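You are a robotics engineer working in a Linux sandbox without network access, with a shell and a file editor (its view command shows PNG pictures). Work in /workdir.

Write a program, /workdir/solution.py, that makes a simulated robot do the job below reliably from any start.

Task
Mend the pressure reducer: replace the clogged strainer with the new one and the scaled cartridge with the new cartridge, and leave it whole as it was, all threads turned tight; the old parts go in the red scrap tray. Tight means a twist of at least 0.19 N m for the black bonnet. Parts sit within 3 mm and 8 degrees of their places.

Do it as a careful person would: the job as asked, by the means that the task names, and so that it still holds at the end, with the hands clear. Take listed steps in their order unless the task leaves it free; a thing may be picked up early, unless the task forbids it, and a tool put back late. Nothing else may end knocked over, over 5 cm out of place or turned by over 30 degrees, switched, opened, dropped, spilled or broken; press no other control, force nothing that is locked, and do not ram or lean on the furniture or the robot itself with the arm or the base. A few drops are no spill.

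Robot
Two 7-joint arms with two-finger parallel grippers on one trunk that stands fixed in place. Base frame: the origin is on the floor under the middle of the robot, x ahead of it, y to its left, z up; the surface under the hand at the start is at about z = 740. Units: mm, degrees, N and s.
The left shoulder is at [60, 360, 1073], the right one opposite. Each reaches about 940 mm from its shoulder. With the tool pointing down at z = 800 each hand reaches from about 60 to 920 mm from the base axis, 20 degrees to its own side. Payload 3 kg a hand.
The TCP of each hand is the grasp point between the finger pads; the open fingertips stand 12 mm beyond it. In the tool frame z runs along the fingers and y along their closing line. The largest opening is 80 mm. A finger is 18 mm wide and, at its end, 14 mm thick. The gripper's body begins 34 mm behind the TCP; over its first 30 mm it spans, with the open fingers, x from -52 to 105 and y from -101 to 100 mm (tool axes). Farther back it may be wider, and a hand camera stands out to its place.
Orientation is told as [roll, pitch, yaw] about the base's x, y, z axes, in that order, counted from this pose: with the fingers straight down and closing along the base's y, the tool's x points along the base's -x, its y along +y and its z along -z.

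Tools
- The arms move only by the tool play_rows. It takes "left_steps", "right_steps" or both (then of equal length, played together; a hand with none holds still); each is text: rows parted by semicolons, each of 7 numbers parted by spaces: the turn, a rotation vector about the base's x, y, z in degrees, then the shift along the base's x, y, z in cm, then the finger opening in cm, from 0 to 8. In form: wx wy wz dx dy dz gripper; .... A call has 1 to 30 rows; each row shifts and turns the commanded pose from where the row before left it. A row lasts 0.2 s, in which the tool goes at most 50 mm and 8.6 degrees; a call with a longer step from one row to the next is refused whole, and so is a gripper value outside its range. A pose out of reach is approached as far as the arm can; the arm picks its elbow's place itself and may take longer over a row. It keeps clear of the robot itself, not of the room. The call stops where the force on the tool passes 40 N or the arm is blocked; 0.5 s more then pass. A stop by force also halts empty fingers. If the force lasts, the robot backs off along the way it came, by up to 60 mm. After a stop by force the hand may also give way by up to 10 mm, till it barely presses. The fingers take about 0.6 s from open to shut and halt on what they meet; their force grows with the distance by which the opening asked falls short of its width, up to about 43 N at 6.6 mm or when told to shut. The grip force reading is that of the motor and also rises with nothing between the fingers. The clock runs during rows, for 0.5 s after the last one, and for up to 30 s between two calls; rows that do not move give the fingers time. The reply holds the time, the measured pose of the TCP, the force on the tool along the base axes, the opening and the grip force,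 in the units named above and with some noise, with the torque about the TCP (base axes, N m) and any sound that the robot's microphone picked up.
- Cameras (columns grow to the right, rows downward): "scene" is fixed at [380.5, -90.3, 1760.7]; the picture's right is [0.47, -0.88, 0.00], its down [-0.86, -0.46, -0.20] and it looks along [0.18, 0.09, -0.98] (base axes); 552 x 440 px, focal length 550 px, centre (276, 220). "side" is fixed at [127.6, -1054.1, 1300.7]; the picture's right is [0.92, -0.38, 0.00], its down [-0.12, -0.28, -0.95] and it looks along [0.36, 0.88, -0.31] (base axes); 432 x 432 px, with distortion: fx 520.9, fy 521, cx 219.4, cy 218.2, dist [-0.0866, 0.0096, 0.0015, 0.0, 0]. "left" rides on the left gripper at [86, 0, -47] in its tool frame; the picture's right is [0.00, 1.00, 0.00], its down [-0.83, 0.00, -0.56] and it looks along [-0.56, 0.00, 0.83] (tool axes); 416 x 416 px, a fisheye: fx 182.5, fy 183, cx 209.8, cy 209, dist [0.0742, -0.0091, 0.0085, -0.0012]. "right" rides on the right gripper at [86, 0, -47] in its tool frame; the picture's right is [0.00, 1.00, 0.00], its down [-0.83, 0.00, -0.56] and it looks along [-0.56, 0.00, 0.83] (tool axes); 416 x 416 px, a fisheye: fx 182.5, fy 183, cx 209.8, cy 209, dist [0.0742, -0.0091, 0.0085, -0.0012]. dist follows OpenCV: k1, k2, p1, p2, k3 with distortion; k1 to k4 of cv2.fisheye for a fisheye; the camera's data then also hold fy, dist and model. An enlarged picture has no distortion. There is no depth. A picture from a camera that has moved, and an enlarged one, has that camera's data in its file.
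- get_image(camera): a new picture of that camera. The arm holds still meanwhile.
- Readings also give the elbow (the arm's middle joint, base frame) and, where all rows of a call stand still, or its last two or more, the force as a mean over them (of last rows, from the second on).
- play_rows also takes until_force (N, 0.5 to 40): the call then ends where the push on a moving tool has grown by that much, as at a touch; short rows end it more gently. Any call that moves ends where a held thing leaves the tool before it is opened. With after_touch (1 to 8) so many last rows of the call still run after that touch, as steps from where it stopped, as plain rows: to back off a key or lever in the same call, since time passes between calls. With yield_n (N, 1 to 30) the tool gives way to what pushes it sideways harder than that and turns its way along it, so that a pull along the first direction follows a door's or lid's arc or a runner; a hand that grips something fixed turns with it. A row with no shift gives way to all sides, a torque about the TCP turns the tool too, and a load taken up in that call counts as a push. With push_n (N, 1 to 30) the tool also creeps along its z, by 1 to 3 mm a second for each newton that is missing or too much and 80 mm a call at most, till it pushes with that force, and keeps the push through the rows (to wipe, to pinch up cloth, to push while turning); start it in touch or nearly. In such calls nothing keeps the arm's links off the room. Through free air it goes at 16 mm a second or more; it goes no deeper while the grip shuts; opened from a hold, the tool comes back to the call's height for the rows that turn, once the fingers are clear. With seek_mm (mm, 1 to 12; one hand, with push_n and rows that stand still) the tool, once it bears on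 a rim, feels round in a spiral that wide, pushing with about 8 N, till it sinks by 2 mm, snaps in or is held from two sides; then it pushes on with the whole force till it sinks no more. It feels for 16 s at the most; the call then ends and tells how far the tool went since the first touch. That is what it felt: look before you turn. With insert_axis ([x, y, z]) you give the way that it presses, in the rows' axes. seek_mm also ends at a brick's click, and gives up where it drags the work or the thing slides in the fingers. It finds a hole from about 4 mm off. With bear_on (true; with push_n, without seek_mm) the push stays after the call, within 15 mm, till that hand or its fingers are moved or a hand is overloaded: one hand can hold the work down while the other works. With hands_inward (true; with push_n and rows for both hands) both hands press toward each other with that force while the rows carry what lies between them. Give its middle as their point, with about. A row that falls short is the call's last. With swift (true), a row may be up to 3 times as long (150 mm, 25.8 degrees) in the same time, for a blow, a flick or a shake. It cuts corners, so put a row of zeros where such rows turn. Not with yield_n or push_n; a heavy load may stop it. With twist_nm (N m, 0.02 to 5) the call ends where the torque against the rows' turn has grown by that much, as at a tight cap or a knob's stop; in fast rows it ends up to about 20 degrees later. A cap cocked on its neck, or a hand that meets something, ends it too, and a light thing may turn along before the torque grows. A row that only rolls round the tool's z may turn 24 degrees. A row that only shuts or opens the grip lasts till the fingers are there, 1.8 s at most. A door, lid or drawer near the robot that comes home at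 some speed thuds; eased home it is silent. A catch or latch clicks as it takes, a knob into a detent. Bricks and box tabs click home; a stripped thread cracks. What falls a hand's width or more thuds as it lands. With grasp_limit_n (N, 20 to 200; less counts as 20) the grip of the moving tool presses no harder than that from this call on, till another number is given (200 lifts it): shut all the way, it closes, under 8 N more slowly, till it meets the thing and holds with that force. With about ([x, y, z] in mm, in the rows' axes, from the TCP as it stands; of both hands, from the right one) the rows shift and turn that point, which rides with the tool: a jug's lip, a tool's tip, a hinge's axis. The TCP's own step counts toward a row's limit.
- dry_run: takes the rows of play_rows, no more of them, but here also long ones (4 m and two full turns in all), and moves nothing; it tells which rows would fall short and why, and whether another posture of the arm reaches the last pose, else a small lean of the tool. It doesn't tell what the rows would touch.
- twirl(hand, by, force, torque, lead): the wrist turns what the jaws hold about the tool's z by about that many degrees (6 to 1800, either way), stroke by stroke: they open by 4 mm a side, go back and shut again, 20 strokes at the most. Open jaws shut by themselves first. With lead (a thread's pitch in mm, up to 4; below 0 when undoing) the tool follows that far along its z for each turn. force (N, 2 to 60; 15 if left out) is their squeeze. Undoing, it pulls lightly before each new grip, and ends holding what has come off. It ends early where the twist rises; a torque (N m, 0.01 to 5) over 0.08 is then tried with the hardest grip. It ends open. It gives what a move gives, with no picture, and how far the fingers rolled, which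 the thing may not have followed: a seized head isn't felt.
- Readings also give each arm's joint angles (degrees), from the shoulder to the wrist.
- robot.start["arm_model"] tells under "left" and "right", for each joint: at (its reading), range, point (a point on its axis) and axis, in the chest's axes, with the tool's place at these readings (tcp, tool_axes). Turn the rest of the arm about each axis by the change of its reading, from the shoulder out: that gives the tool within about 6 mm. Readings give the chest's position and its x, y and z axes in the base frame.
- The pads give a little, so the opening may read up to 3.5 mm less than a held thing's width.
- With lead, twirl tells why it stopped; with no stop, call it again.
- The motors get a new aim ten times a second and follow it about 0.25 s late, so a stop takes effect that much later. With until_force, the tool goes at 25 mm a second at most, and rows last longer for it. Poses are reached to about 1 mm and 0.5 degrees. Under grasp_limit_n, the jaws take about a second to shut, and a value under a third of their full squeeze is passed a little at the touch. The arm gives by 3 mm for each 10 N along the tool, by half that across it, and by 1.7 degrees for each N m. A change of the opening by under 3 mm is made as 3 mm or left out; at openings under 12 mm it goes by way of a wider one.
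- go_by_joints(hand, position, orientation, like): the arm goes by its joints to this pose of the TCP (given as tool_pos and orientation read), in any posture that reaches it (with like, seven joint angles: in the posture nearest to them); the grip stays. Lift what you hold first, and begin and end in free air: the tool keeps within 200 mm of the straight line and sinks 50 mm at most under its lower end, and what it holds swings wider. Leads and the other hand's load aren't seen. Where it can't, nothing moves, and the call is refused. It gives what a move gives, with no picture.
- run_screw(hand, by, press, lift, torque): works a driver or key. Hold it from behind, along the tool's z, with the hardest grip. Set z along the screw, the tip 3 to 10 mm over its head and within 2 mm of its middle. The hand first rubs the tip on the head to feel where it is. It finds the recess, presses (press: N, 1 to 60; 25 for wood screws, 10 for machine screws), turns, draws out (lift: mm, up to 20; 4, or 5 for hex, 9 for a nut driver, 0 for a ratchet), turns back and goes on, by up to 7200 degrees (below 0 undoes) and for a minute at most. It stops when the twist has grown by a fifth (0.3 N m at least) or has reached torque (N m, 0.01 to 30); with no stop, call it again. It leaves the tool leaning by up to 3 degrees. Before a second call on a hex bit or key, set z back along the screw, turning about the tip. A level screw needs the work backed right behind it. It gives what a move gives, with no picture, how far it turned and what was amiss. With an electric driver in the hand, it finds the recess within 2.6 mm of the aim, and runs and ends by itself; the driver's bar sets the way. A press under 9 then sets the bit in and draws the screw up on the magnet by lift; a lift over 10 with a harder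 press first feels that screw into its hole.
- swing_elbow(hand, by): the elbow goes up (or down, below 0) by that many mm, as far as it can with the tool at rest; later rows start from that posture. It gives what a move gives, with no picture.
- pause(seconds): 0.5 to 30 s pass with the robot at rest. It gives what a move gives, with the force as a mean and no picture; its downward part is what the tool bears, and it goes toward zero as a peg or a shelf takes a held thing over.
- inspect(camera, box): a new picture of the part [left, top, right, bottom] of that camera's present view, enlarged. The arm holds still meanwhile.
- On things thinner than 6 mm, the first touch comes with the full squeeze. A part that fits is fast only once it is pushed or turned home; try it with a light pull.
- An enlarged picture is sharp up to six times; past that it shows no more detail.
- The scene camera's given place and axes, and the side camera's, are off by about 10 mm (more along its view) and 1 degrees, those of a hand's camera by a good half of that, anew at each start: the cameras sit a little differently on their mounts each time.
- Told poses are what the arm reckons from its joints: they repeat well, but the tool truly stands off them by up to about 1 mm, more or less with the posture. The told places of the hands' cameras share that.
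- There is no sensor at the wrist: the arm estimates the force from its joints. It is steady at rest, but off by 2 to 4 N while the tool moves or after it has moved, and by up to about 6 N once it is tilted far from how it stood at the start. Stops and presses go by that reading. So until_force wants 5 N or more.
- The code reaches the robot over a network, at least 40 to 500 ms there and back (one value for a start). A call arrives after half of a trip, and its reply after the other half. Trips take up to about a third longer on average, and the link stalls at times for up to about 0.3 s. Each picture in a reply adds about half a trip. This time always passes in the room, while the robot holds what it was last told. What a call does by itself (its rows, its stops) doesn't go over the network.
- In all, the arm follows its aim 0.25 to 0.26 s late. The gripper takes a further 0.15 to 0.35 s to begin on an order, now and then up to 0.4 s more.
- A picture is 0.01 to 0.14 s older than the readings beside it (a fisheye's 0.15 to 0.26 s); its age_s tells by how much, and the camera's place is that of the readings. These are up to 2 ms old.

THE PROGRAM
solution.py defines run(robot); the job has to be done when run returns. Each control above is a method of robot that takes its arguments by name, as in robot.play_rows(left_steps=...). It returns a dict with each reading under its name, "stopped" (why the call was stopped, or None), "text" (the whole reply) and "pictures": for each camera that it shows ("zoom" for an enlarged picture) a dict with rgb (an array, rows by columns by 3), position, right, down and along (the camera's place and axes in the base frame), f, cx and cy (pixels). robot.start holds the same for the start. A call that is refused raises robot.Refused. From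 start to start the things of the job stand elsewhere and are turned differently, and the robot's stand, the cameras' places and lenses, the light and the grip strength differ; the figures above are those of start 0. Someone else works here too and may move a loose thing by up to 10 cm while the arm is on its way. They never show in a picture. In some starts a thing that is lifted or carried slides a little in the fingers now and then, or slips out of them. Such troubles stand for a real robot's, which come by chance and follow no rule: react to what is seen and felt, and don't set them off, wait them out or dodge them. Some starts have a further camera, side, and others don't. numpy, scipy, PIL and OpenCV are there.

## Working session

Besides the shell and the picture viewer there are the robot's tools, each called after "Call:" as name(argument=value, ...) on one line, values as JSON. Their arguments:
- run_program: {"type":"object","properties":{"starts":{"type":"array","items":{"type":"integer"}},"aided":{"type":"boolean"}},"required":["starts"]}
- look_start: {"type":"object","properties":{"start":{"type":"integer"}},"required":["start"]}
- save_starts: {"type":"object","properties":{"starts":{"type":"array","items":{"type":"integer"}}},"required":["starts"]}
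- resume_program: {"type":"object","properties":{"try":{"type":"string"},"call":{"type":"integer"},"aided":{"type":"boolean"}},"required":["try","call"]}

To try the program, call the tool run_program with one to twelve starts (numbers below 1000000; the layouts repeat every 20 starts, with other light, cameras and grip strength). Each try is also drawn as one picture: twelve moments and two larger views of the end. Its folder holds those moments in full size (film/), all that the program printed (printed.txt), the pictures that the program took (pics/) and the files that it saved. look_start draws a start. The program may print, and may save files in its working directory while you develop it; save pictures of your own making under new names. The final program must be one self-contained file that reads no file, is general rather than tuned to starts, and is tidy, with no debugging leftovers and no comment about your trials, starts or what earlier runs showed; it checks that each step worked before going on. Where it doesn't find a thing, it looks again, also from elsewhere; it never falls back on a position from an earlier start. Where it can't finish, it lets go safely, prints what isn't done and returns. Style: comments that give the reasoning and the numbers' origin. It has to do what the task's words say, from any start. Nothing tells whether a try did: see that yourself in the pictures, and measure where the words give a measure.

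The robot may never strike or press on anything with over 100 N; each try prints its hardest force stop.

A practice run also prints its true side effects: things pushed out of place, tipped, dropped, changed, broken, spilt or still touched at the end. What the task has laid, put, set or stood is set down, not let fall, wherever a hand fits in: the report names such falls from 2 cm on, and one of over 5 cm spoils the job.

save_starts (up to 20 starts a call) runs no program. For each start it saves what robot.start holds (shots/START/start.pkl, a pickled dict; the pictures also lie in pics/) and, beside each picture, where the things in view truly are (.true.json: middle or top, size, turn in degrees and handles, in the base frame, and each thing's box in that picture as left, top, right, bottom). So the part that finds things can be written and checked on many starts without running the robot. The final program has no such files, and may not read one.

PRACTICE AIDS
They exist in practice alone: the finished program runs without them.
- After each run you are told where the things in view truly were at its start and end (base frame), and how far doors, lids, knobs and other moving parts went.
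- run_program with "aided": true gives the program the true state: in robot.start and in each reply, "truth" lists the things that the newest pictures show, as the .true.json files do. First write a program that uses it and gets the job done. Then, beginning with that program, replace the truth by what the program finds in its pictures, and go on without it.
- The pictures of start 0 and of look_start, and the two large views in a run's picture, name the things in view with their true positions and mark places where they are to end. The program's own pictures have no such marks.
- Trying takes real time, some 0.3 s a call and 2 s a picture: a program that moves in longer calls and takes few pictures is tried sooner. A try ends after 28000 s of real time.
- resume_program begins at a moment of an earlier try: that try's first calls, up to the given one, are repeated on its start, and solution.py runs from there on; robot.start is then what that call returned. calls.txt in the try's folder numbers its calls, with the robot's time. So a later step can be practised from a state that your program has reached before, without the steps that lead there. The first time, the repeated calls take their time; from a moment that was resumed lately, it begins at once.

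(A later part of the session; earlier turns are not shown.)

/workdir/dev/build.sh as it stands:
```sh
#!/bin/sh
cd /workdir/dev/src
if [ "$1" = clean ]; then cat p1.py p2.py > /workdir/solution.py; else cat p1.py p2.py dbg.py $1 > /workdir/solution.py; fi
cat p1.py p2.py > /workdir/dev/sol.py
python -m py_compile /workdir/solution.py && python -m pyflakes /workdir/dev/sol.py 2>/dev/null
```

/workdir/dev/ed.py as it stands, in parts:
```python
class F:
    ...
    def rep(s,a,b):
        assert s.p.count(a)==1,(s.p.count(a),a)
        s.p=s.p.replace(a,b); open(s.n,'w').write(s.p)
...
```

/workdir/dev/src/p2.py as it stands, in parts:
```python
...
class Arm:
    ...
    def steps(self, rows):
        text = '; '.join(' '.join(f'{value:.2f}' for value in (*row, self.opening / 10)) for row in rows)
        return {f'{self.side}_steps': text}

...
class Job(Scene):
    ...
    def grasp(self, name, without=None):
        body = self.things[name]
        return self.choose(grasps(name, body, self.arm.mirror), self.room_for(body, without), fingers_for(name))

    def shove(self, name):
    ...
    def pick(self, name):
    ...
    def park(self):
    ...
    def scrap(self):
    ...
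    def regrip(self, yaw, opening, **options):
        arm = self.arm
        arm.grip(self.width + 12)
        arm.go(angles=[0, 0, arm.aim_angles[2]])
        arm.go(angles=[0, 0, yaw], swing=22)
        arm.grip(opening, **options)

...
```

```bash
cd /workdir && sed -n 830,1230p solution.py
```

```text
        if press:
            tips = [skin[np.argmax(skin @ (UP + forward * way))] - UP for forward in (0.1, 0.5)]
        else:
            behind = body.centre + way * (((skin - body.centre) @ way).min() - 20)
            tips = [np.array([*behind[:2], z]) for z in np.arange(skin[:, 2].min() + 3, body.centre[2] + 2, 5)]
        poses = [Pose(tip - 12 * attitude(angles)[:, 2], np.array(angles), 0.1 * abs(angles[1]) + index)
                 for index, tip in enumerate(tips) for angles in itertools.product((0,), (0, -20, 20), mirror * YAWS)]
        for _, pose in ranked(poses, room if press else whole, shape):
            points = pose.pos + shape @ attitude(pose.angles).T
            if all(room.clearance(points + share * (shift + 10 * way)) >= 0 for share in np.linspace(0, 1, 20)):
                yield pose, shift + 10 * way, press


# -------------------------------------------------------------------------------------------- arm

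class Arm:
    """Moves one hand in straight lines to a place and a [roll, pitch, yaw]."""

    def __init__(self, robot, side):
        self.robot, self.side, self.opening = robot, side, 80
        self.mirror = 1 if side == 'right' else -1
        self.rest = np.array([400, -480 * self.mirror, NOMINAL_BENCH + 410])   # out of the other's way
        self.mount, self.mat, self.last_wide = np.zeros(6), None, None         # of its camera
        self.read(robot.start)
        self.aim, self.aim_angles, self.first_joints = self.pos, self.angles, self.joints

    def read(self, reply):
        names = 'tool_pos', 'orientation', 'finger_gap', 'torque', 'joint angles'
        self.pos, self.angles, self.gap, self.torque, self.joints = (
            np.array(reply[f'{self.side}_{name}'], float) for name in names)
        lowest = self.mirror * YAWS.mean() - 180
        self.angles[2] = (self.angles[2] - lowest) % 360 + lowest
        self.rot = attitude(self.angles)

    def offset(self, point):
        """The level way from the shoulder to the point."""
        return point[:2] - [60, -360 * self.mirror]

    def handy(self, point):
        """Pointing down, the hand gets 805 mm from the shoulder at the bench, and less higher up."""
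        return np.linalg.norm(self.offset(point)) < 765

    def reckon(self, share):
        """The commanded pose is never told. After a stop it is taken from the measured one, and in
        free air it is drawn halfway there, so that no error stays."""
        self.aim = self.aim + share * (self.pos - self.aim)
        self.aim_angles = self.aim_angles + share * (self.angles - self.aim_angles)

    def rows(self, pos, angles, step, swing):
        """Rows from the commanded pose on. The robot reads two decimals, so each row makes up for
        the rounding before it. A still row at the end lets the arm settle."""
        count = math.ceil(max(math.dist(pos, self.aim) / step, math.dist(angles, self.aim_angles) / swing, 1))
        rows, at, rot = [], self.aim, attitude(self.aim_angles)
        for pose in np.linspace([*self.aim, *self.aim_angles], [*pos, *angles], count + 1)[1:]:
            spin = Rotation.from_matrix(attitude(pose[3:]) @ rot.T).as_rotvec(degrees=True).round(2)
            shift = ((pose[:3] - at) / 10).round(2)
            at, rot = at + 10 * shift, turn(spin) @ rot
            rows.append([*spin, *shift])
        return rows + [[0] * 6]

    def steps(self, rows):
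        text = '; '.join(' '.join(f'{value:.2f}' for value in (*row, self.opening / 10)) for row in rows)
        return {f'{self.side}_steps': text}

    def play(self, rows, **options):
        """Gives whether the rows ended at a touch or twist that was asked for."""
        for first in range(0, len(rows), 30):
            reply = self.robot.play_rows(**self.steps(rows[first:first + 30]), **options)
            self.read(reply)
            if reply['stopped'] or 'push_n' in options:
                self.reckon(1)
                if 'push_n' in options or 'was asked' in reply['stopped'] or 'amount asked' in reply['stopped']:
                    return True
                raise Trouble(reply['stopped'].split(';')[0])
        return False

    def go(self, pos=None, angles=None, step=20, swing=8, **options):
        pos = self.aim if pos is None else np.array(pos, float)
        angles = self.aim_angles if angles is None else np.array(angles, float)
        if self.play(self.rows(pos, angles, step, swing), **options):
            return True
        self.aim, self.aim_angles = pos, angles
        if np.linalg.norm(self.pos - pos) > 8:
            self.reckon(1)
            raise OutOfReach('the arm fell short')
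        return False

    def rise(self, height, step=20):
        """Straight up to that height, or as far as the arm gets."""
        if height > self.aim[2] + 1:
            with contextlib.suppress(OutOfReach):
                self.go([*self.aim[:2], height], step=step)

    def unwind(self):
        """Leaning far outward can flip the wrist over (joint 5), and straight moves don't undo that."""
        if abs(self.joints[4]) > 90:
            self.rise(self.rest[2] - 80)
            with contextlib.suppress(self.robot.Refused):
                self.read(self.robot.go_by_joints(hand=self.side, position=self.rest.tolist(), orientation=[0, 0, 0],
                                                  like=self.first_joints.tolist()))
                self.reckon(1)

    def reaches(self, pos, angles, height):
        """Whether the arm gets to that height over the pose, and down to it."""
        over = max(height - pos[2], 0)
        rows = self.rows(pos + over * UP, np.array(angles, float), 100, 30) + [[0, 0, 0, 0, 0, -over / 10]]
        return 'every row is in reach' in self.robot.dry_run(**self.steps(rows))['text']

    def grip(self, opening, **options):
        self.opening = opening
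        self.play([[0] * 6], **options)


# ---------------------------------------------------------------------------------------- looking

SURE = 0.35   # a true fit scores over 0.45, and one that has missed its part under 0.25
# From the valve: over it, where the camera has the whole mat in view, and then round about.
VANTAGES = [(86, 0, 300), (0, 0, 300), (60, 150, 300), (60, -150, 300), (110, -260, 320), (-30, -130, 280)]


class Scene:
    """Knows where everything is, keeps that up to date by looking, and moves the hand through it."""

    def __init__(self, robot):
        self.robot, self.left, self.right = robot, Arm(robot, 'left'), Arm(robot, 'right')
        self.arm, self.bench = self.right, None
        self.things = {}       # the bodies whose place is known, but for the held one
        self.lost = {}         # parts that have to be found, each as it was last seen
        self.fallen = None     # the one of them that slipped out of the fingers
        self.doubted = set()   # parts that have been looked for during the present step
        self.held, self.in_hand, self.width = None, None, 0   # its name, body in tool axes and width at the pads

    def carried(self):
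        return self.in_hand.carried(self.arm.rot, self.arm.pos)

    def others(self, name):
        """All that may hide the named thing."""
        bodies = [body for other, body in self.things.items() if other != name]
        if self.held not in (None, name):
            bodies.append(self.carried())
        return bodies + [self.bench.tray] if self.bench.tray and name != 'tray' else bodies

    def seated(self, name, raised=0):
        return Body(PARTS[name].solid, self.bench.centre + UP * (PARTS[name].seat + raised))

    def in_valve(self, body, reach=15):
        return np.linalg.norm((body.centre - self.bench.centre)[:2]) < reach and body.centre[2] > self.bench.level + 45

    def in_tray(self, body):
        tray = self.bench.tray
        return tray is not None and within(body.centre, *tray, TRAY_HALF) > 8 and body.centre[2] < tray.centre[2] + 60

    def loose(self):
        return {name: body for name, body in self.things.items() if name in PARTS and not self.in_valve(body)}

    def gripping(self):
        """Whether the shut fingers stand at the part's width. The pads give by up to 3.5 mm."""
        return abs(self.arm.gap - self.width + 1.5) < 3.5

    def shape(self, opening):
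        """The hand with what it holds, in tool axes."""
        hand = hand_shape(opening)
        return np.vstack([hand, self.in_hand.skin(61)]) if self.held else hand

    def room(self):
        return self.bench.room([*self.things.values(), *self.lost.values()])

    def free_height(self):
        """The empty hand passes over the tallest part, wherever on the mat someone may have put that."""
        return 0 if self.held else self.bench.level + BONNET.height + 25

    def travel(self, pos, angles):
        """Up, across and down, clearing all by 8 mm but no higher: what slips then falls the least."""
        arm, room = self.arm, self.room()
        # The fingers may open or close on the way.
        shape = np.vstack([self.shape(opening) for opening in np.linspace(arm.gap, arm.opening, 4)])
        start, end = np.array([*arm.aim[:2], 0, *arm.aim_angles]), np.array([*pos[:2], 0, *angles])
        path = np.linspace(start, end, int(np.linalg.norm(end - start) / 4) + 2)
        height = max(self.free_height(), *(room.rise(pose[:3] + shape @ attitude(pose[3:]).T)[3] + 8 for pose in path))
        step = 12 if self.held else 30
        arm.rise(height, step)
        arm.go([*pos[:2], max(height, pos[2])], angles, step)
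        arm.reckon(0.5)
        if height > pos[2] and arm.go(pos, angles, step, until_force=12):
            raise Trouble('the hand met something on the way down')
        if self.held and not self.gripping():
            raise Trouble('it slipped out')

    def take_arm_for(self, point):
        """The right arm does the job. The left one only fetches what has got out of its reach."""
        arm = self.left if point[1] > 0 and not self.right.handy(point) else self.right
        if arm is not self.arm and not self.held:
            self.travel(self.arm.rest, [0, 0, 0])
            self.arm = arm

    def view(self, picture):
        arm = self.arm
        return View(picture, arm.mount, Hand(arm.pos, arm.rot, arm.gap), arm.mat)

    def wide(self):
        arm = self.arm
        picture = self.robot.get_image(camera=arm.side)['pictures'][arm.side]
        if self.bench is None:
            arm.mat = mat_colour(picture)
        arm.last_wide = self.view(picture)
        return arm.last_wide

    def zoom(self, body):
        """An enlarged view, 110 mm wide or more: finer detail than that isn't in the outlines."""
        arm, old = self.arm, self.arm.last_wide   # the camera rides on the hand, so an older view can aim it
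        centre = old.hand.pos + (body.centre - arm.pos) @ arm.rot @ old.hand.rot.T
        size, half = old.rgb.shape[0], max(55, body.solid.height / 2 + 20)
        side = int(np.clip(2 * old.picture['f'] * math.atan(half / math.dist(centre, old.eye)), size / 6, size * 0.6))
        left, top = (int(at) for at in np.clip(old.project(centre) - side / 2, 0, size - side))
        reply = self.robot.inspect(camera=arm.side, box=[left, top, left + side, top + side])
        return self.view(reply['pictures']['zoom'])

    def look_from(self, pos, angles):
        """Takes the hand there, or higher if something is in the way. False if that is out of reach."""
        shape = self.shape(self.arm.opening) @ attitude(angles).T
        pos = pos + UP * max(0, self.room().rise(pos + shape)[-1] + 15, self.free_height() - pos[2])
        if reached := self.arm.reaches(pos, angles, 0):
            self.travel(pos, angles)
        return reached

    def views(self, near):
        """Wide views: from where the hand is, from over that point, and from one vantage after another."""
        yield self.wide()
        for pos in (np.array([near[0] + 40, near[1], self.bench.level + 190]), *(self.bench.centre + VANTAGES)):
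            self.take_arm_for(pos)
            if self.look_from(pos, [0, 0, 0]):
                yield self.wide()

    def measure(self, name, span=(8, 8, 4), tilt=3):
        """Corrects the place of a thing from a close look. False if it doesn't show there."""
        guess = self.things[name]
        if guess.upright:
            guess = Body.about(guess.solid, guess.centre, UP)
        body, score = fit(self.zoom(guess), guess, self.others(name), np.diag(span), tilt)
        if score > SURE:
            self.things[name] = body
        return score > SURE

    def measure_held(self):
        """Corrects how the part sits in the fingers. It can slide along the pads, but not across them."""
        guess, arm = self.carried(), self.arm
        view = self.zoom(guess)
        for span, tilt in (((7, 2, 8), 3), ((12, 2, 14), 10)):
            body, score = fit(view, guess, self.others(self.held), arm.rot @ np.diag(span), tilt)
            if score > SURE:
                self.in_hand = body.carried(arm.rot.T, -arm.pos @ arm.rot)
                break
        return self.carried()

    def lose(self, name):
        self.lost[name] = self.things.pop(name)

    def glance(self):
        """Before the hand goes down: someone may have moved a loose part that stands near."""
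        view = self.wide()
        for name, body in self.loose().items():
            if name in self.doubted or self.in_tray(body) or np.linalg.norm((body.centre - self.arm.pos)[:2]) > 160:
                continue
            likeness = view.likeness(body, self.others(name))
            if likeness is not None and likeness < 0.2 and not self.measure(name):
                self.doubted.add(name)
                self.lose(name)
                raise Trouble(f'the {name} may have been moved')

    def possible(self, name, body):
        """What stands in the valve shows many rims that could pass for a part, but none gets below its seat."""
        return not self.in_valve(body, 25) or body.skin(23)[:, 2].min() > self.seated(name).foot[2] - 5

    def confirm(self, name, body):
        """From far off, a corner of the leaflet or a fitting can look like a part. So it is looked at
        from close by: from other sides if something is in front, and leaning back if it is far out."""
        self.lost[name] = body
        self.take_arm_for(body.centre)
        arm = self.arm
        bearing = math.degrees(math.atan2(*arm.offset(body.centre)[::-1]))
        for angles in ([0, 0, 0], [0, -30, bearing], [0, 0, 90 * arm.mirror], [0, 0, 180 * arm.mirror]):
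            if self.look_from(body.centre - 100 * attitude(angles)[:, 2], angles):
                seen, score = identify(self.zoom(body), body, self.others(name))
                if score > SURE + 0.1 and self.possible(name, seen):
                    self.things[name] = seen.reversed() if name in REVERSIBLE and seen.tilt > 90 else seen
                    del self.lost[name]
                    return True
        return False

    def recheck(self, name):
        """Looks whether the part is still where it was left. If not, it counts as lost."""
        body = self.things.pop(name)
        self.confirm(name, body)

    def find(self, name, region):
        """Looks for a lost part where it was, back in its seat, and wherever it could rest in that region."""
        part, bench, last = PARTS[name], self.bench, self.lost[name]
        ground = bench.ground.copy()
        ground[..., 2] = bench.room([], clutter=0).grown[..., 0]
        ground = ground[region & (ground[..., 2] < bench.level + 10)]
        for body in self.loose().values():
            ground = ground[np.linalg.norm((ground - body.centre)[:, :2], axis=1) > body.solid.radius]
        if part.key == 'red':   # a corner of the tray would pass for it
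            ground = ground[within(ground, *bench.tray, TRAY_HALF) < -8]
        refuted = []
        for view in self.views(last.centre):
            others, found = self.others(name), []
            for guess in (last, self.seated(name, 4), *suggestions(view, part, ground, [UP], 1),
                          *suggestions(view, part, ground, FEW_AXES, 4)):
                fresh = all(math.dist(guess.centre, body.centre) > 8 for body, _ in found + refuted)
                if fresh and (view.likeness(guess, others) or 0) > 0.1:
                    found.append(identify(self.zoom(guess), guess, others))
                    if found[-1][1] > SURE + 0.2:
                        break
            # A doubtful one is only followed up if it is the best in this view.
            for rank, (body, score) in enumerate(sorted(found, key=lambda result: -result[1])):
                fresh = all(math.dist(body.centre, other.centre) > 8 for other, _ in refuted)
                placed = region[bench.cell(body.centre)] and self.possible(name, body)
                if fresh and placed and score > SURE - 0.1 * (rank == 0):
                    if self.confirm(name, body):
                        return True
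                    self.lost[name] = last
                    refuted.append((body, score))
        return False

    def find_lost(self):
        while self.lost:
            name, last = next(iter(self.lost.items()))
            if not self.find(name, self.bench.top & ~ndimage.binary_dilation(self.bench.clutter, disc(2))):
                if name == self.fallen or not (self.in_valve(last) or self.in_tray(last)):
                    raise GiveUp(f'the {name} is nowhere to be seen')
                self.things[name] = self.lost.pop(name)   # it has gone nowhere else, so it is hidden there
            if name == self.fallen:
                # In its fall it may have knocked the top part off the valve.
                self.fallen = None
                stack = [other for other in self.things if other in PARTS and other not in self.loose()]
                if stack and name not in stack:
                    self.recheck(max(stack, key=lambda other: self.things[other].skin(61)[:, 2].max()))

    def find_tray(self):
        bench = self.bench
        for view in self.views(bench.tray.centre if bench.tray else bench.centre):
            if tray := fit_tray(view, bench.ground, self.others('tray')):
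                bench.tray = tray
                return
        raise GiveUp('the scrap tray is nowhere to be seen')

    def find_bonnet(self):
        """From 340 mm up, above all that stands on the bench, over the middle and then to the sides."""
        arm, part = self.arm, PARTS['bonnet']
        ground = lattice(np.arange(300, 850, 4), np.arange(-500, 500, 4), [NOMINAL_BENCH + part.seat])
        for x, y in ((620, -30), (560, 130), (560, -200), (700, -100)):
            arm.go([x, y * arm.mirror, NOMINAL_BENCH + 340], [0, 0, 0], step=35)
            wide = self.wide()
            for guess in suggestions(wide, part, ground, [UP], 3) if arm.mat is not None else []:
                view = self.zoom(guess)
                body, score = fit(view, guess, [], frame(unit(guess.centre - view.eye)) @ np.diag([14, 14, 40]), 1)
                if score > SURE:
                    return view, body
        raise GiveUp('the pressure reducer is nowhere to be seen')

    def find_valve(self):
        """Gives the point of the bench under the valve. Seeing the bonnet from many sides tells that,
        and how the camera truly sits."""
        arm, (view, bonnet) = self.arm, self.find_bonnet()
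        sightings = [(view, bonnet.centre)]
        # Turns tell the camera's place across the tool, leans along it. The last number is the distance.
        for roll, yaw, away in ((0, 0, 190), (0, -50, 130), (30, 0, 130), (-30, 0, 130), (0, 0, 85),
                                (0, 60, 110), (0, 120, 110), (0, 180, 110)):
            angles = arm.mirror * np.array([roll, 0, yaw])
            with contextlib.suppress(OutOfReach):
                arm.go(bonnet.centre - away * attitude(angles)[:, 2], angles)
            view = self.zoom(bonnet)
            seen, score = fit(view, bonnet, [], np.diag([12, 12, 12]), 1)
            if score > SURE:
                sightings.append((view, seen.centre))
                arm.mount, centre = calibrate(sightings)
                bonnet = Body.about(BONNET, centre, UP)
        if len(sightings) < 7:
            raise Trouble('the camera could not be calibrated')
        arm.go([*arm.aim[:2], NOMINAL_BENCH + 300], [0, 0, 0])
        return bonnet.foot - UP * PARTS['bonnet'].seat

    def choose(self, poses, room, shape):
        """The best pose that is clear and in reach, or None. A short turn of the wrist counts a little."""
        now = self.arm.aim_angles[2]
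        poses = [Pose(pos, angles, cost + 0.02 * abs(angles[2] - now) + 0.01 * abs(angles[2]))
                 for pos, angles, cost in poses]
        for _, pose in itertools.islice(ranked(poses, room, shape), 60):
            if self.arm.reaches(pose.pos, pose.angles, max(pose.pos[2] + 60, self.free_height())):
                return pose
        return None

    def feel_bench(self):
        """The camera tells heights to 2 mm, and the fingertips have no more than that to spare. So they
        touch the mat. Gives its level."""
        arm, bench = self.arm, self.bench
        arm.opening = 20
        poses = [Pose(spot + 22 * UP, np.array([0, 0, yaw]), cost)   # the fingertips start 10 mm over the mat
                 for spot, cost in bench.spots([arm]) for yaw in (0, 90)]
        if pose := self.choose(poses, self.room(), hand_shape(arm.opening) + 8 * UP):
```

```bash
cd /workdir && sed -n 1230,1650p solution.py
```

```text
        if pose := self.choose(poses, self.room(), hand_shape(arm.opening) + 8 * UP):
            self.travel(pose.pos, pose.angles)
            touched = arm.go(pose.pos - 16 * UP, step=1, until_force=6)
            arm.go(arm.pos - 3 * UP, step=1)   # the stop lets the hand ease off; this presses with 9 N at most
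            level = arm.pos[2] - 12
            arm.go(pose.pos)
            if touched and abs(level - bench.level) < 4.5:
                return level
        return bench.level   # something was under the fingers, so the camera's word has to do

    def survey(self):
        """Maps the bench. Nothing is taken apart unless all that the job needs is at hand."""
        left, right, centres, views = self.left, self.right, {}, []
        self.bench, self.things, self.lost = None, {}, {}
        self.arm.rise(NOMINAL_BENCH + 300)
        for self.arm, other in ((left, right), (right, left)):
            other.go(other.rest, [0, 0, 0], step=35)
            centres[self.arm] = centre = self.find_valve()
        for vantage in reversed(VANTAGES[:4]):
            right.go(centre + vantage, step=30)
            views.append(self.wide())
        self.bench = bench = Bench(centre, views)
        self.things = {name: self.seated(name) for name in PARTS if name not in NEW}
        self.things['valve'] = Body(VALVE, centre + UP * VALVE_FOOT)
        self.things['pipes'] = Body.about(PIPES, centre + UP * PIPES_HEIGHT, direction(90, bench.pipe_heading))
        self.find_tray()
        bench.clutter &= within(bench.ground, *bench.tray, TRAY_HALF) < -14
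        for name in NEW:
            self.lost[name] = Body(PARTS[name].solid, centre)
            if not self.find(name, bench.top):
                raise GiveUp(f'the {name} is nowhere to be seen')
            bench.explain(self.things[name])
        self.take_arm_for(centre)
        # All heights, and both cameras, are corrected by what the fingers feel.
        level = self.feel_bench()
        for arm, seen in centres.items():
            arm.mount[:3] += UP * (level - seen[2]) @ arm.last_wide.told
        rise = UP * (level - bench.level)
        bench.centre, bench.ground = centre + rise, bench.ground + rise
        bench.tray = Tray(bench.tray.centre + rise, bench.tray.heading)
        self.things = {name: body.carried(np.eye(3), rise) for name, body in self.things.items()}


# -------------------------------------------------------------------------------------------- job

# The steps in the leaflet's order.
TAKE_OFF = [('take off', name) for name in ('bonnet', 'spring plate', 'spring', 'slip ring')]
SCRAP = [('scrap', name) for name in OLD]
REBUILD = [('fit', name) for name in (*NEW, 'slip ring', 'spring', 'spring plate', 'bonnet')] + [('tighten', 'bonnet')]


class Job(Scene):
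    def __init__(self, robot):
        super().__init__(robot)
        self.emptied, self.tight = False, False
        self.fit_grip = False   # whether the right hand took the held part upright, by its hold

    # Planning

    def room_for(self, body, without=None):
        """The room without the body itself, and without the valve if it stands in that."""
        stacked = body.upright and self.in_valve(body)
        return self.bench.room([other for other in self.things.values() if other is not body and other is not without
                                and not (stacked and self.in_valve(other))])

    def placings(self, point):
        """Poses that stand the held part on that point, as nearly upright as the bench lets the gripper
        lean. A lean under 2 degrees is mere noise."""
        lean, floor = lean_of(self.in_hand.axis), self.bench.level - point[2]
        fingers = hand_shape(0)[len(GRIPPER):]
        for pitch in np.linspace(lean if abs(lean) > 2 else 0, 0, 40):
            rot = attitude([0, pitch, 0])
            body = self.in_hand.carried(rot, 0)
            rise = max(body.solid.rest(body.axis) - body.centre[2], floor + 0.2 - (fingers @ rot[2]).min())
            if rise + (GRIPPER @ rot[2]).min() > floor + 2:
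                break
        offset = [-body.foot[0], -body.foot[1], rise]
        return [Pose(point + turn([0, 0, yaw]) @ offset, np.array([0, pitch, yaw]), 0)
                for yaw in self.arm.mirror * YAWS]

    def setting_shape(self):
        """The hand as it lets go, with its part; all 1 mm up, since the part is meant to touch."""
        return self.shape(opening_for(self.held)) - UP

    def elbow_room(self, extra):
        """How well the hand gets at all the loose parts and into the tray, with extra bodies standing about."""
        scrapped = {name: Body(PARTS[name].solid, end) for name, end in zip(OLD, self.bench.tray_ends())}
        wanted = {**scrapped, **self.loose(), **extra}
        bodies, total = {*self.things.values(), *wanted.values()}, 0
        for name, body in wanted.items():
            best = next(ranked(grasps(name, body), self.bench.room(bodies - {body}), fingers_for(name)), None)
            total += min(best[0], AMPLE) if best else -100
        return total

    def parking_place(self):
        """A point of the mat, and a pose for it, that leave the hand room at this part and the others."""
        bench, shape = self.bench, self.setting_shape()
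        room, ample = self.room(), self.elbow_room({}) + AMPLE - 0.1
        at_centre = self.placings(bench.centre)
        places = []
        fallen = [body.centre for body in self.loose().values() if not body.upright and not self.in_tray(body)]
        for spot, cost in bench.spots([self.arm, self.right]):
            cost += sum(0.2 * max(0, SWEEP - math.dist(spot, centre)) for centre in fallen)
            poses = [Pose(pos + spot - bench.centre, angles, cost) for pos, angles, _ in at_centre]
            if room.clearance(Body(self.in_hand.solid, spot + UP).skin(61)) > 8:
                places += [(merit, spot, pose) for merit, pose in itertools.islice(ranked(poses, room, shape), 1)]
        places.sort(key=lambda place: -place[0])
        rated = []
        for _, spot, pose in places[:100]:
            left = self.elbow_room({self.held: self.in_hand.carried(attitude(pose.angles), pose.pos)})
            rated.append((left, spot))
            if left >= ample:
                if chosen := self.choose(self.placings(spot), room, shape):
                    return spot, chosen
        for _, spot in sorted(rated, key=lambda place: -place[0])[:10]:
            if chosen := self.choose(self.placings(spot), room, shape):
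                return spot, chosen
        raise Trouble(f'there is no room for the {self.held} on the mat')

    # Handling

    def hover(self, body, pos):
        """Over a grasp, with the fingertips 13 mm above the part and the camera far enough to see it whole."""
        return pos + UP * max(45, body.skin(61)[:, 2].max() + 25 - pos[2])

    def grasp(self, name, without=None):
        body = self.things[name]
        return self.choose(grasps(name, body, self.arm.mirror), self.room_for(body, without), fingers_for(name))

    def shove(self, name):
        arm, body = self.arm, self.things[name]
        arm.opening = 0
        ways = shoves(name, body, self.room_for(body), self.room(), self.bench.edge, arm.mirror)
        for pose, shift, press in itertools.islice(ways, 60):
            if arm.reaches(pose.pos, pose.angles, self.free_height()):
                self.travel(self.hover(body, pose.pos) if press else pose.pos, pose.angles)
                self.lose(name)
                if press and arm.go(pose.pos - 2 * UP, step=1.5, until_force=5):
                    arm.go(arm.pos - 2 * UP, step=1)   # some 6 N
                arm.go(arm.aim + shift, step=3, until_force=20)
                arm.go(arm.pos - 3 * unit(shift) + 3 * UP)
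                return True
        return False

    def plan_pick(self, name):
        """What to take, and how. If the hand has no room at the part, a loose one in the way goes first,
        or the part is pushed into the open, or else its neighbours are cleared away one by one."""
        if pose := self.grasp(name):
            return name, pose
        centre = self.things[name].centre
        near = sorted((math.dist(body.centre, centre), other) for other, body in self.loose().items() if other != name)
        movable = [(other, pose) for away, other in near if away < SWEEP and (pose := self.grasp(other))]
        for other, pose in movable:
            if self.grasp(name, self.things[other]):
                return other, pose
        if self.shove(name):
            raise Trouble(f'the {name} had to be pushed into the open')
        if not movable:
            raise GiveUp(f'there is no room for the hand at the {name}')
        return movable[0]

    def pick(self, name):
        self.take_arm_for(self.things[name].centre)
        name, pose = self.plan_pick(name)
        arm, body = self.arm, self.things[name]
        arm.opening = opening_for(name)
        self.travel(self.hover(body, pose.pos), pose.angles)
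        self.glance()
        if not self.measure(name, tilt=3 if body.upright else 6):
            self.lose(name)
            raise Trouble('it is not where it was')
        body = self.things[name]
        alike = [other for other in grasps(name, body, arm.mirror) if np.linalg.norm(other.angles - pose.angles) < 8]
        if not (pose := next(ranked(alike, self.room_for(body), fingers_for(name)), [0, None])[1]):
            raise Trouble('it needs another grasp')
        arm.go([*pose.pos[:2], arm.aim[2]], pose.angles)
        if arm.go(pose.pos, step=4, until_force=8):
            if arm.pos[2] > pose.pos[2] + 2.5:
                self.lose(name)
                raise Trouble('the fingers met something')
            arm.go(arm.pos + 1.2 * UP, pose.angles)
        x, y, z = ((body.skin(1) - pose.pos) @ attitude(pose.angles)).T
        self.width = 2 * abs(y[(abs(x) < 9) & (abs(z - PAD) < 9)]).max(initial=0)
        arm.grip(0)
        self.held, self.fit_grip = name, self.things.pop(name).upright and arm is self.right
        self.in_hand = body.carried(arm.rot.T, -arm.pos @ arm.rot)
        if name in REVERSIBLE and self.in_hand.axis[2] > 0:
            self.in_hand = self.in_hand.reversed()
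        if not self.gripping():
            raise Trouble('the fingers missed it')

    def bring_over(self, pose):
        """Carries the held part over that pose, to 12 mm above all that is under it there."""
        skin = self.in_hand.carried(attitude(pose.angles), pose.pos).skin(23)
        self.travel(pose.pos + UP * (max(0, self.room().rise(skin)[1]) + 12), pose.angles)

    def lower(self, point):
        """Lowers the held part onto that point until it touches. Gives how far short it ended."""
        arm = self.arm
        self.measure_held()
        pos, angles, _ = min(self.placings(point), key=lambda pose: abs(pose.angles[2] - arm.aim_angles[2]))
        pos = pos + arm.aim - arm.pos
        arm.go([*pos[:2], arm.aim[2] - 5], angles, step=4)
        # At 7.5 mm a second the stop comes within 2 mm, or 6 N, of the touch.
        arm.go(pos - 1.5 * UP, step=1.5, until_force=6)
        return self.height_over(point)

    def height_over(self, point):
        body = self.measure_held()
        return body.centre[2] - body.solid.rest(body.axis) - point[2]

    def release(self):
        """Takes the load off, lets go, rises, and looks how the part stands."""
        arm, name, body = self.arm, self.held, self.carried()
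        arm.go([*arm.aim[:2], max(arm.aim[2], arm.pos[2]) + 0.4])
        arm.grip(opening_for(name))
        self.held, self.things[name] = None, Body(body.solid, body.foot) if body.tilt < 25 else body
        arm.rise(self.hover(body, arm.aim)[2])
        if not self.measure(name, (7, 7, 7), 6):
            self.lose(name)

    def park(self):
        spot, pose = self.parking_place()
        self.bring_over(pose)
        self.glance()
        if self.lower(spot) > 6:
            self.bench.clutter |= np.linalg.norm(self.bench.ground - spot, axis=-1) < 15
            raise Trouble('it met something on the way down')
        self.release()

    def scrap(self):
        bench = self.bench
        # If the other part lies in the way, this one is laid on top of it.
        for over, end in itertools.product((0, 20, 40), bench.tray_ends()):
            if pose := self.choose(self.placings(end + UP * over), self.room(), self.setting_shape()):
                break
        else:
            raise GiveUp(f'there is no room for the {self.held} in the tray')
        self.bring_over(pose._replace(pos=pose.pos + UP * TRAY_HEIGHT))
        before = bench.tray_ends()
        self.find_tray()
        if max(min(math.dist(end, old) for old in before) for end in bench.tray_ends()) > 5:
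            raise Trouble('the tray has been moved')
        self.glance()
        self.bring_over(pose)
        if self.lower(end) > over + 15:
            raise Trouble('it met something on the way down')
        self.release()

    def fit(self):
        """Sets the held part in its seat; the bonnet on its thread."""
        name, arm = self.held, self.arm
        part, target = PARTS[name], self.seated(name, THREAD_LENGTH * (name == 'bonnet'))
        if pose := self.choose(self.placings(target.foot), self.room_for(target), fingers_for(name)):
            self.bring_over(pose)
            # What guides it is seen from the same posture as the part, so the arm's own error drops out.
            self.measure(part.onto, (3, 3, 3), 1)
            guide = self.things[part.onto]
            seat = np.array([*(guide.foot + guide.axis * guide.solid.height)[:2], target.foot[2]])
            short = self.lower(seat)
            if short > part.doubt:
                arm.play([[0] * 6] * 5, push_n=5, seek_mm=2.5, insert_axis=[0, 0, -1])
                short = self.height_over(seat)
            if short <= part.doubt:
                self.release()
                return
        print(f'{name}: it does not go home as it is held')
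        self.park()

    def on_thread(self, body):
        highest = self.seated('bonnet', THREAD_LENGTH + PARTS['bonnet'].doubt)
        return self.in_valve(body) and body.tilt < 5 and body.foot[2] < highest.foot[2]

    def holds_on_thread(self):
        return self.held == 'bonnet' and self.on_thread(self.carried())

    def regrip(self, yaw, opening, **options):
        arm = self.arm
        arm.grip(self.width + 12)
        arm.go(angles=[0, 0, arm.aim_angles[2]])
        arm.go(angles=[0, 0, yaw], swing=22)
        arm.grip(opening, **options)

    def stroke(self, yaw, **options):
        """Turns the bonnet, following its thread."""
        arm = self.arm
        return arm.go(arm.aim + UP * THREAD_PITCH * (yaw - arm.aim_angles[2]) / 360, [0, 0, yaw], **options)

    def unscrew(self):
        """Turns the bonnet out as far as its height asks for; a light pull then tells that it is free."""
        arm = self.arm
        loose = self.seated('bonnet', THREAD_LENGTH).foot[2]
        for _ in range(3):
            goal = arm.aim[2] + max(loose - self.measure_held().foot[2], 0) + 0.4
            while arm.aim[2] < goal:
                self.regrip(YAWS[0], 0)
                self.stroke(YAWS[-1], swing=15)
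            pos, angles = arm.aim, arm.aim_angles
            if not arm.go(pos + 10 * UP, step=2, until_force=10):
                return
            arm.go(pos, angles)
        raise GiveUp('the bonnet does not come off')

    def take_off(self):
        if self.holds_on_thread():
            self.unscrew()
        self.park()

    def tighten(self):
        """Turns the bonnet home. Under a squeeze of 28 N the pads slip at 0.6 N m and so spare the thread."""
        arm = self.arm
        for _ in range(14):
            self.regrip(140, 0, grasp_limit_n=28)
            if self.stroke(-40, swing=12, twist_nm=0.3):
                # The twist is reckoned from the joints, so it is compared with that of the open hand.
                self.regrip(96, self.width + 12)
                arm.go(angles=[0, 0, 90], swing=3)
                idle = arm.torque[2]
                arm.grip(0)
                twists = []
                for yaw in range(84, 47, -6):
                    arm.go(angles=[0, 0, yaw], swing=3)
                    twists.append(arm.torque[2] - idle)
                if np.median(twists) > 0.25 and self.measure_held().foot[2] < self.seated('bonnet', 1.5).foot[2]:
                    self.tight = True
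                    self.release()
                    return
        raise GiveUp('the bonnet does not turn tight')

    # The whole

    def is_done(self, verb, name):
        """Whether the part was last seen as that step leaves it."""
        body = self.things.get(name)
        if body is None:
            return False
        if verb == 'take off':
            return body.upright and not self.in_valve(body)
        if verb == 'scrap':
            return self.in_tray(body)
        if name == 'bonnet':
            return self.on_thread(body) and (self.tight or verb == 'fit')
        off = body.foot - self.seated(name).foot
        return abs(off[2]) < PARTS[name].doubt and np.linalg.norm(off[:2]) < 4 and body.tilt < 7

    def undone(self):
        steps = SCRAP + REBUILD if self.emptied else TAKE_OFF + SCRAP
        return [step for step in steps if not self.is_done(*step)] + ([] if self.emptied else REBUILD)

    def recover(self):
        """After a trouble: opens fingers that hold nothing or can't lift it, and rises."""
        arm = self.arm
        arm.read(self.robot.pause(seconds=2))
        if self.held and (not self.gripping() or self.holds_on_thread()):
            self.lost[self.held], self.fallen, self.held = self.carried(), self.held, None
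        if not self.held:
            arm.grip(min(80, max(arm.opening, arm.gap + 20)))
        arm.rise(arm.aim[2] + 30, step=8)

    def work_through(self, steps):
        """Works on the first step that isn't done, or has come undone, till all are; with 20 goes to spare."""
        doing = {'take off': self.take_off, 'scrap': self.scrap, 'fit': self.fit, 'tighten': self.tighten}
        troubled = False
        for _ in range(len(steps) + 21):
            try:
                if troubled:
                    troubled = False
                    self.recover()
                self.arm.unwind()
                self.find_lost()
                verb, name = next((step for step in steps if not self.is_done(*step)), (None, None))
                if verb is None:
                    return
                if not self.held:
                    self.pick(name)
                # A part that lay, or was only in the way, is first stood on the mat.
                doing[verb]() if self.held == name and self.fit_grip else self.park()
                self.doubted.clear()
            except Trouble as trouble:
                print(f'Trouble: {trouble}')
                troubled = True
        raise GiveUp('it keeps going wrong')

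    def mend(self):
        try:
            self.survey()
        except Trouble as trouble:
            print(f'Trouble: {trouble}')
            self.survey()
        self.work_through(TAKE_OFF + SCRAP)
        self.emptied = True
        self.work_through(REBUILD)
        for name in OLD:
            self.recheck(name)
        self.work_through(SCRAP)

    def withdraw(self):
        """Sets down what the hand still holds, on the mat or else right where it is, and lifts the hand clear."""
        arm, hitches = self.arm, (Trouble, GiveUp, self.robot.Refused)
        with contextlib.suppress(*hitches):
            if self.held and self.gripping() and not self.holds_on_thread():
                self.park()
        with contextlib.suppress(*hitches):
            if self.held and self.gripping():
                arm.go([*arm.aim[:2], self.bench.level + 12], step=2, until_force=6)
        with contextlib.suppress(*hitches):
            if self.held:
                arm.grip(80)
            arm.rise(NOMINAL_BENCH + 300)


def run(robot):
    job = Job(robot)
    try:
        job.mend()
        print('Done.')
    except Exception as reason:   # whatever it was, the hand must not be left holding a part
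        print(f'Stopped: {reason}. Not done:', ', '.join(f'{verb} the {name}' for verb, name in job.undone()))
    job.withdraw()
```

```bash
cd /workdir/dev && cp src/p1.py p1_v6.py && cp src/p2.py p2_v6.py && python - <<'E'
from ed import F
f=F('p2.py')
f.rep('''class Job(Scene):
    def __init__''','''class Job(Scene):
    """Plans the grasps and the places for the parts, and works through the steps."""

    def __init__''')
f.rep('''    def grasp(self, name, without=None):
''','''    def grasp(self, name, without=None):
        """The best pose to take the part in, as things stand or with that other body gone."""
''')
f.rep('''    def shove(self, name):
''','''    def shove(self, name):
        """Moves the part with the shut fingers; it has to be found anew then. False if there is no way."""
''')
f.rep('''    def pick(self, name):
''','''    def pick(self, name):
        """Takes the part, or one that is in its way, after a last look from right over it."""
''')
f.rep('''    def park(self):
''','''    def park(self):
        """Stands the held part on the mat."""
''')
f.rep('''    def scrap(self):
''','''    def scrap(self):
        """Stands the held part in the tray, after a look whether that is still in its place."""
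''')
f.rep('''    def regrip(self, yaw, opening, **options):
''','''    def regrip(self, yaw, opening, **options):
        """Lets go of the bonnet, turns the hand back round it to that yaw, and closes to that opening."""
''')
f.rep('''        """Turns the bonnet home. Under a squeeze of 28 N the pads slip at 0.6 N m and so spare the thread."""
''','''        """Turns the bonnet home, in half turns: the thread takes seven, and as many again are allowed.

        Under a squeeze of 28 N the pads slip at 0.6 N m and so spare the thread. It counts as tight
        once it is seen to sit on its shoulder and bears 0.25 N m, a third more than the task asks.
        """
''')
E
cat ed.py; ./build.sh clean; awk 'length>120' ../solution.py | wc -l; diff p2_v6.py src/p2.py
```

```text
class F:
    def __init__(s,n): s.n='/workdir/dev/src/'+n; s.p=open(s.n).read()
    def rep(s,a,b):
        assert s.p.count(a)==1,(s.p.count(a),a)
        s.p=s.p.replace(a,b); open(s.n,'w').write(s.p)
    def span(s,a,b,new):
        i=s.p.index(a); j=s.p.index(b,i)
        s.p=s.p[:i]+new+s.p[j:]; open(s.n,'w').write(s.p)
0
650a651,652
>     """Plans the grasps and the places for the parts, and works through the steps."""
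> 
724a727
>         """The best pose to take the part in, as things stand or with that other body gone."""
728a732
>         """Moves the part with the shut fingers; it has to be found anew then. False if there is no way."""
760a765
>         """Takes the part, or one that is in its way, after a last look from right over it."""
820a826
>         """Stands the held part on the mat."""
829a836
>         """Stands the held part in the tray, after a look whether that is still in its place."""
875a883
>         """Lets go of the bonnet, turns the hand back round it to that yaw, and closes to that opening."""
908c916,920
<         """Turns the bonnet home. Under a squeeze of 28 N the pads slip at 0.6 N m and so spare the thread."""
---
>         """Turns the bonnet home, in half turns: the thread takes seven, and as many again are allowed.
> 
>         Under a squeeze of 28 N the pads slip at 0.6 N m and so spare the thread. It counts as tight
>         once it is seen to sit on its shoulder and bears 0.25 N m, a third more than the task asks.
>         """
```

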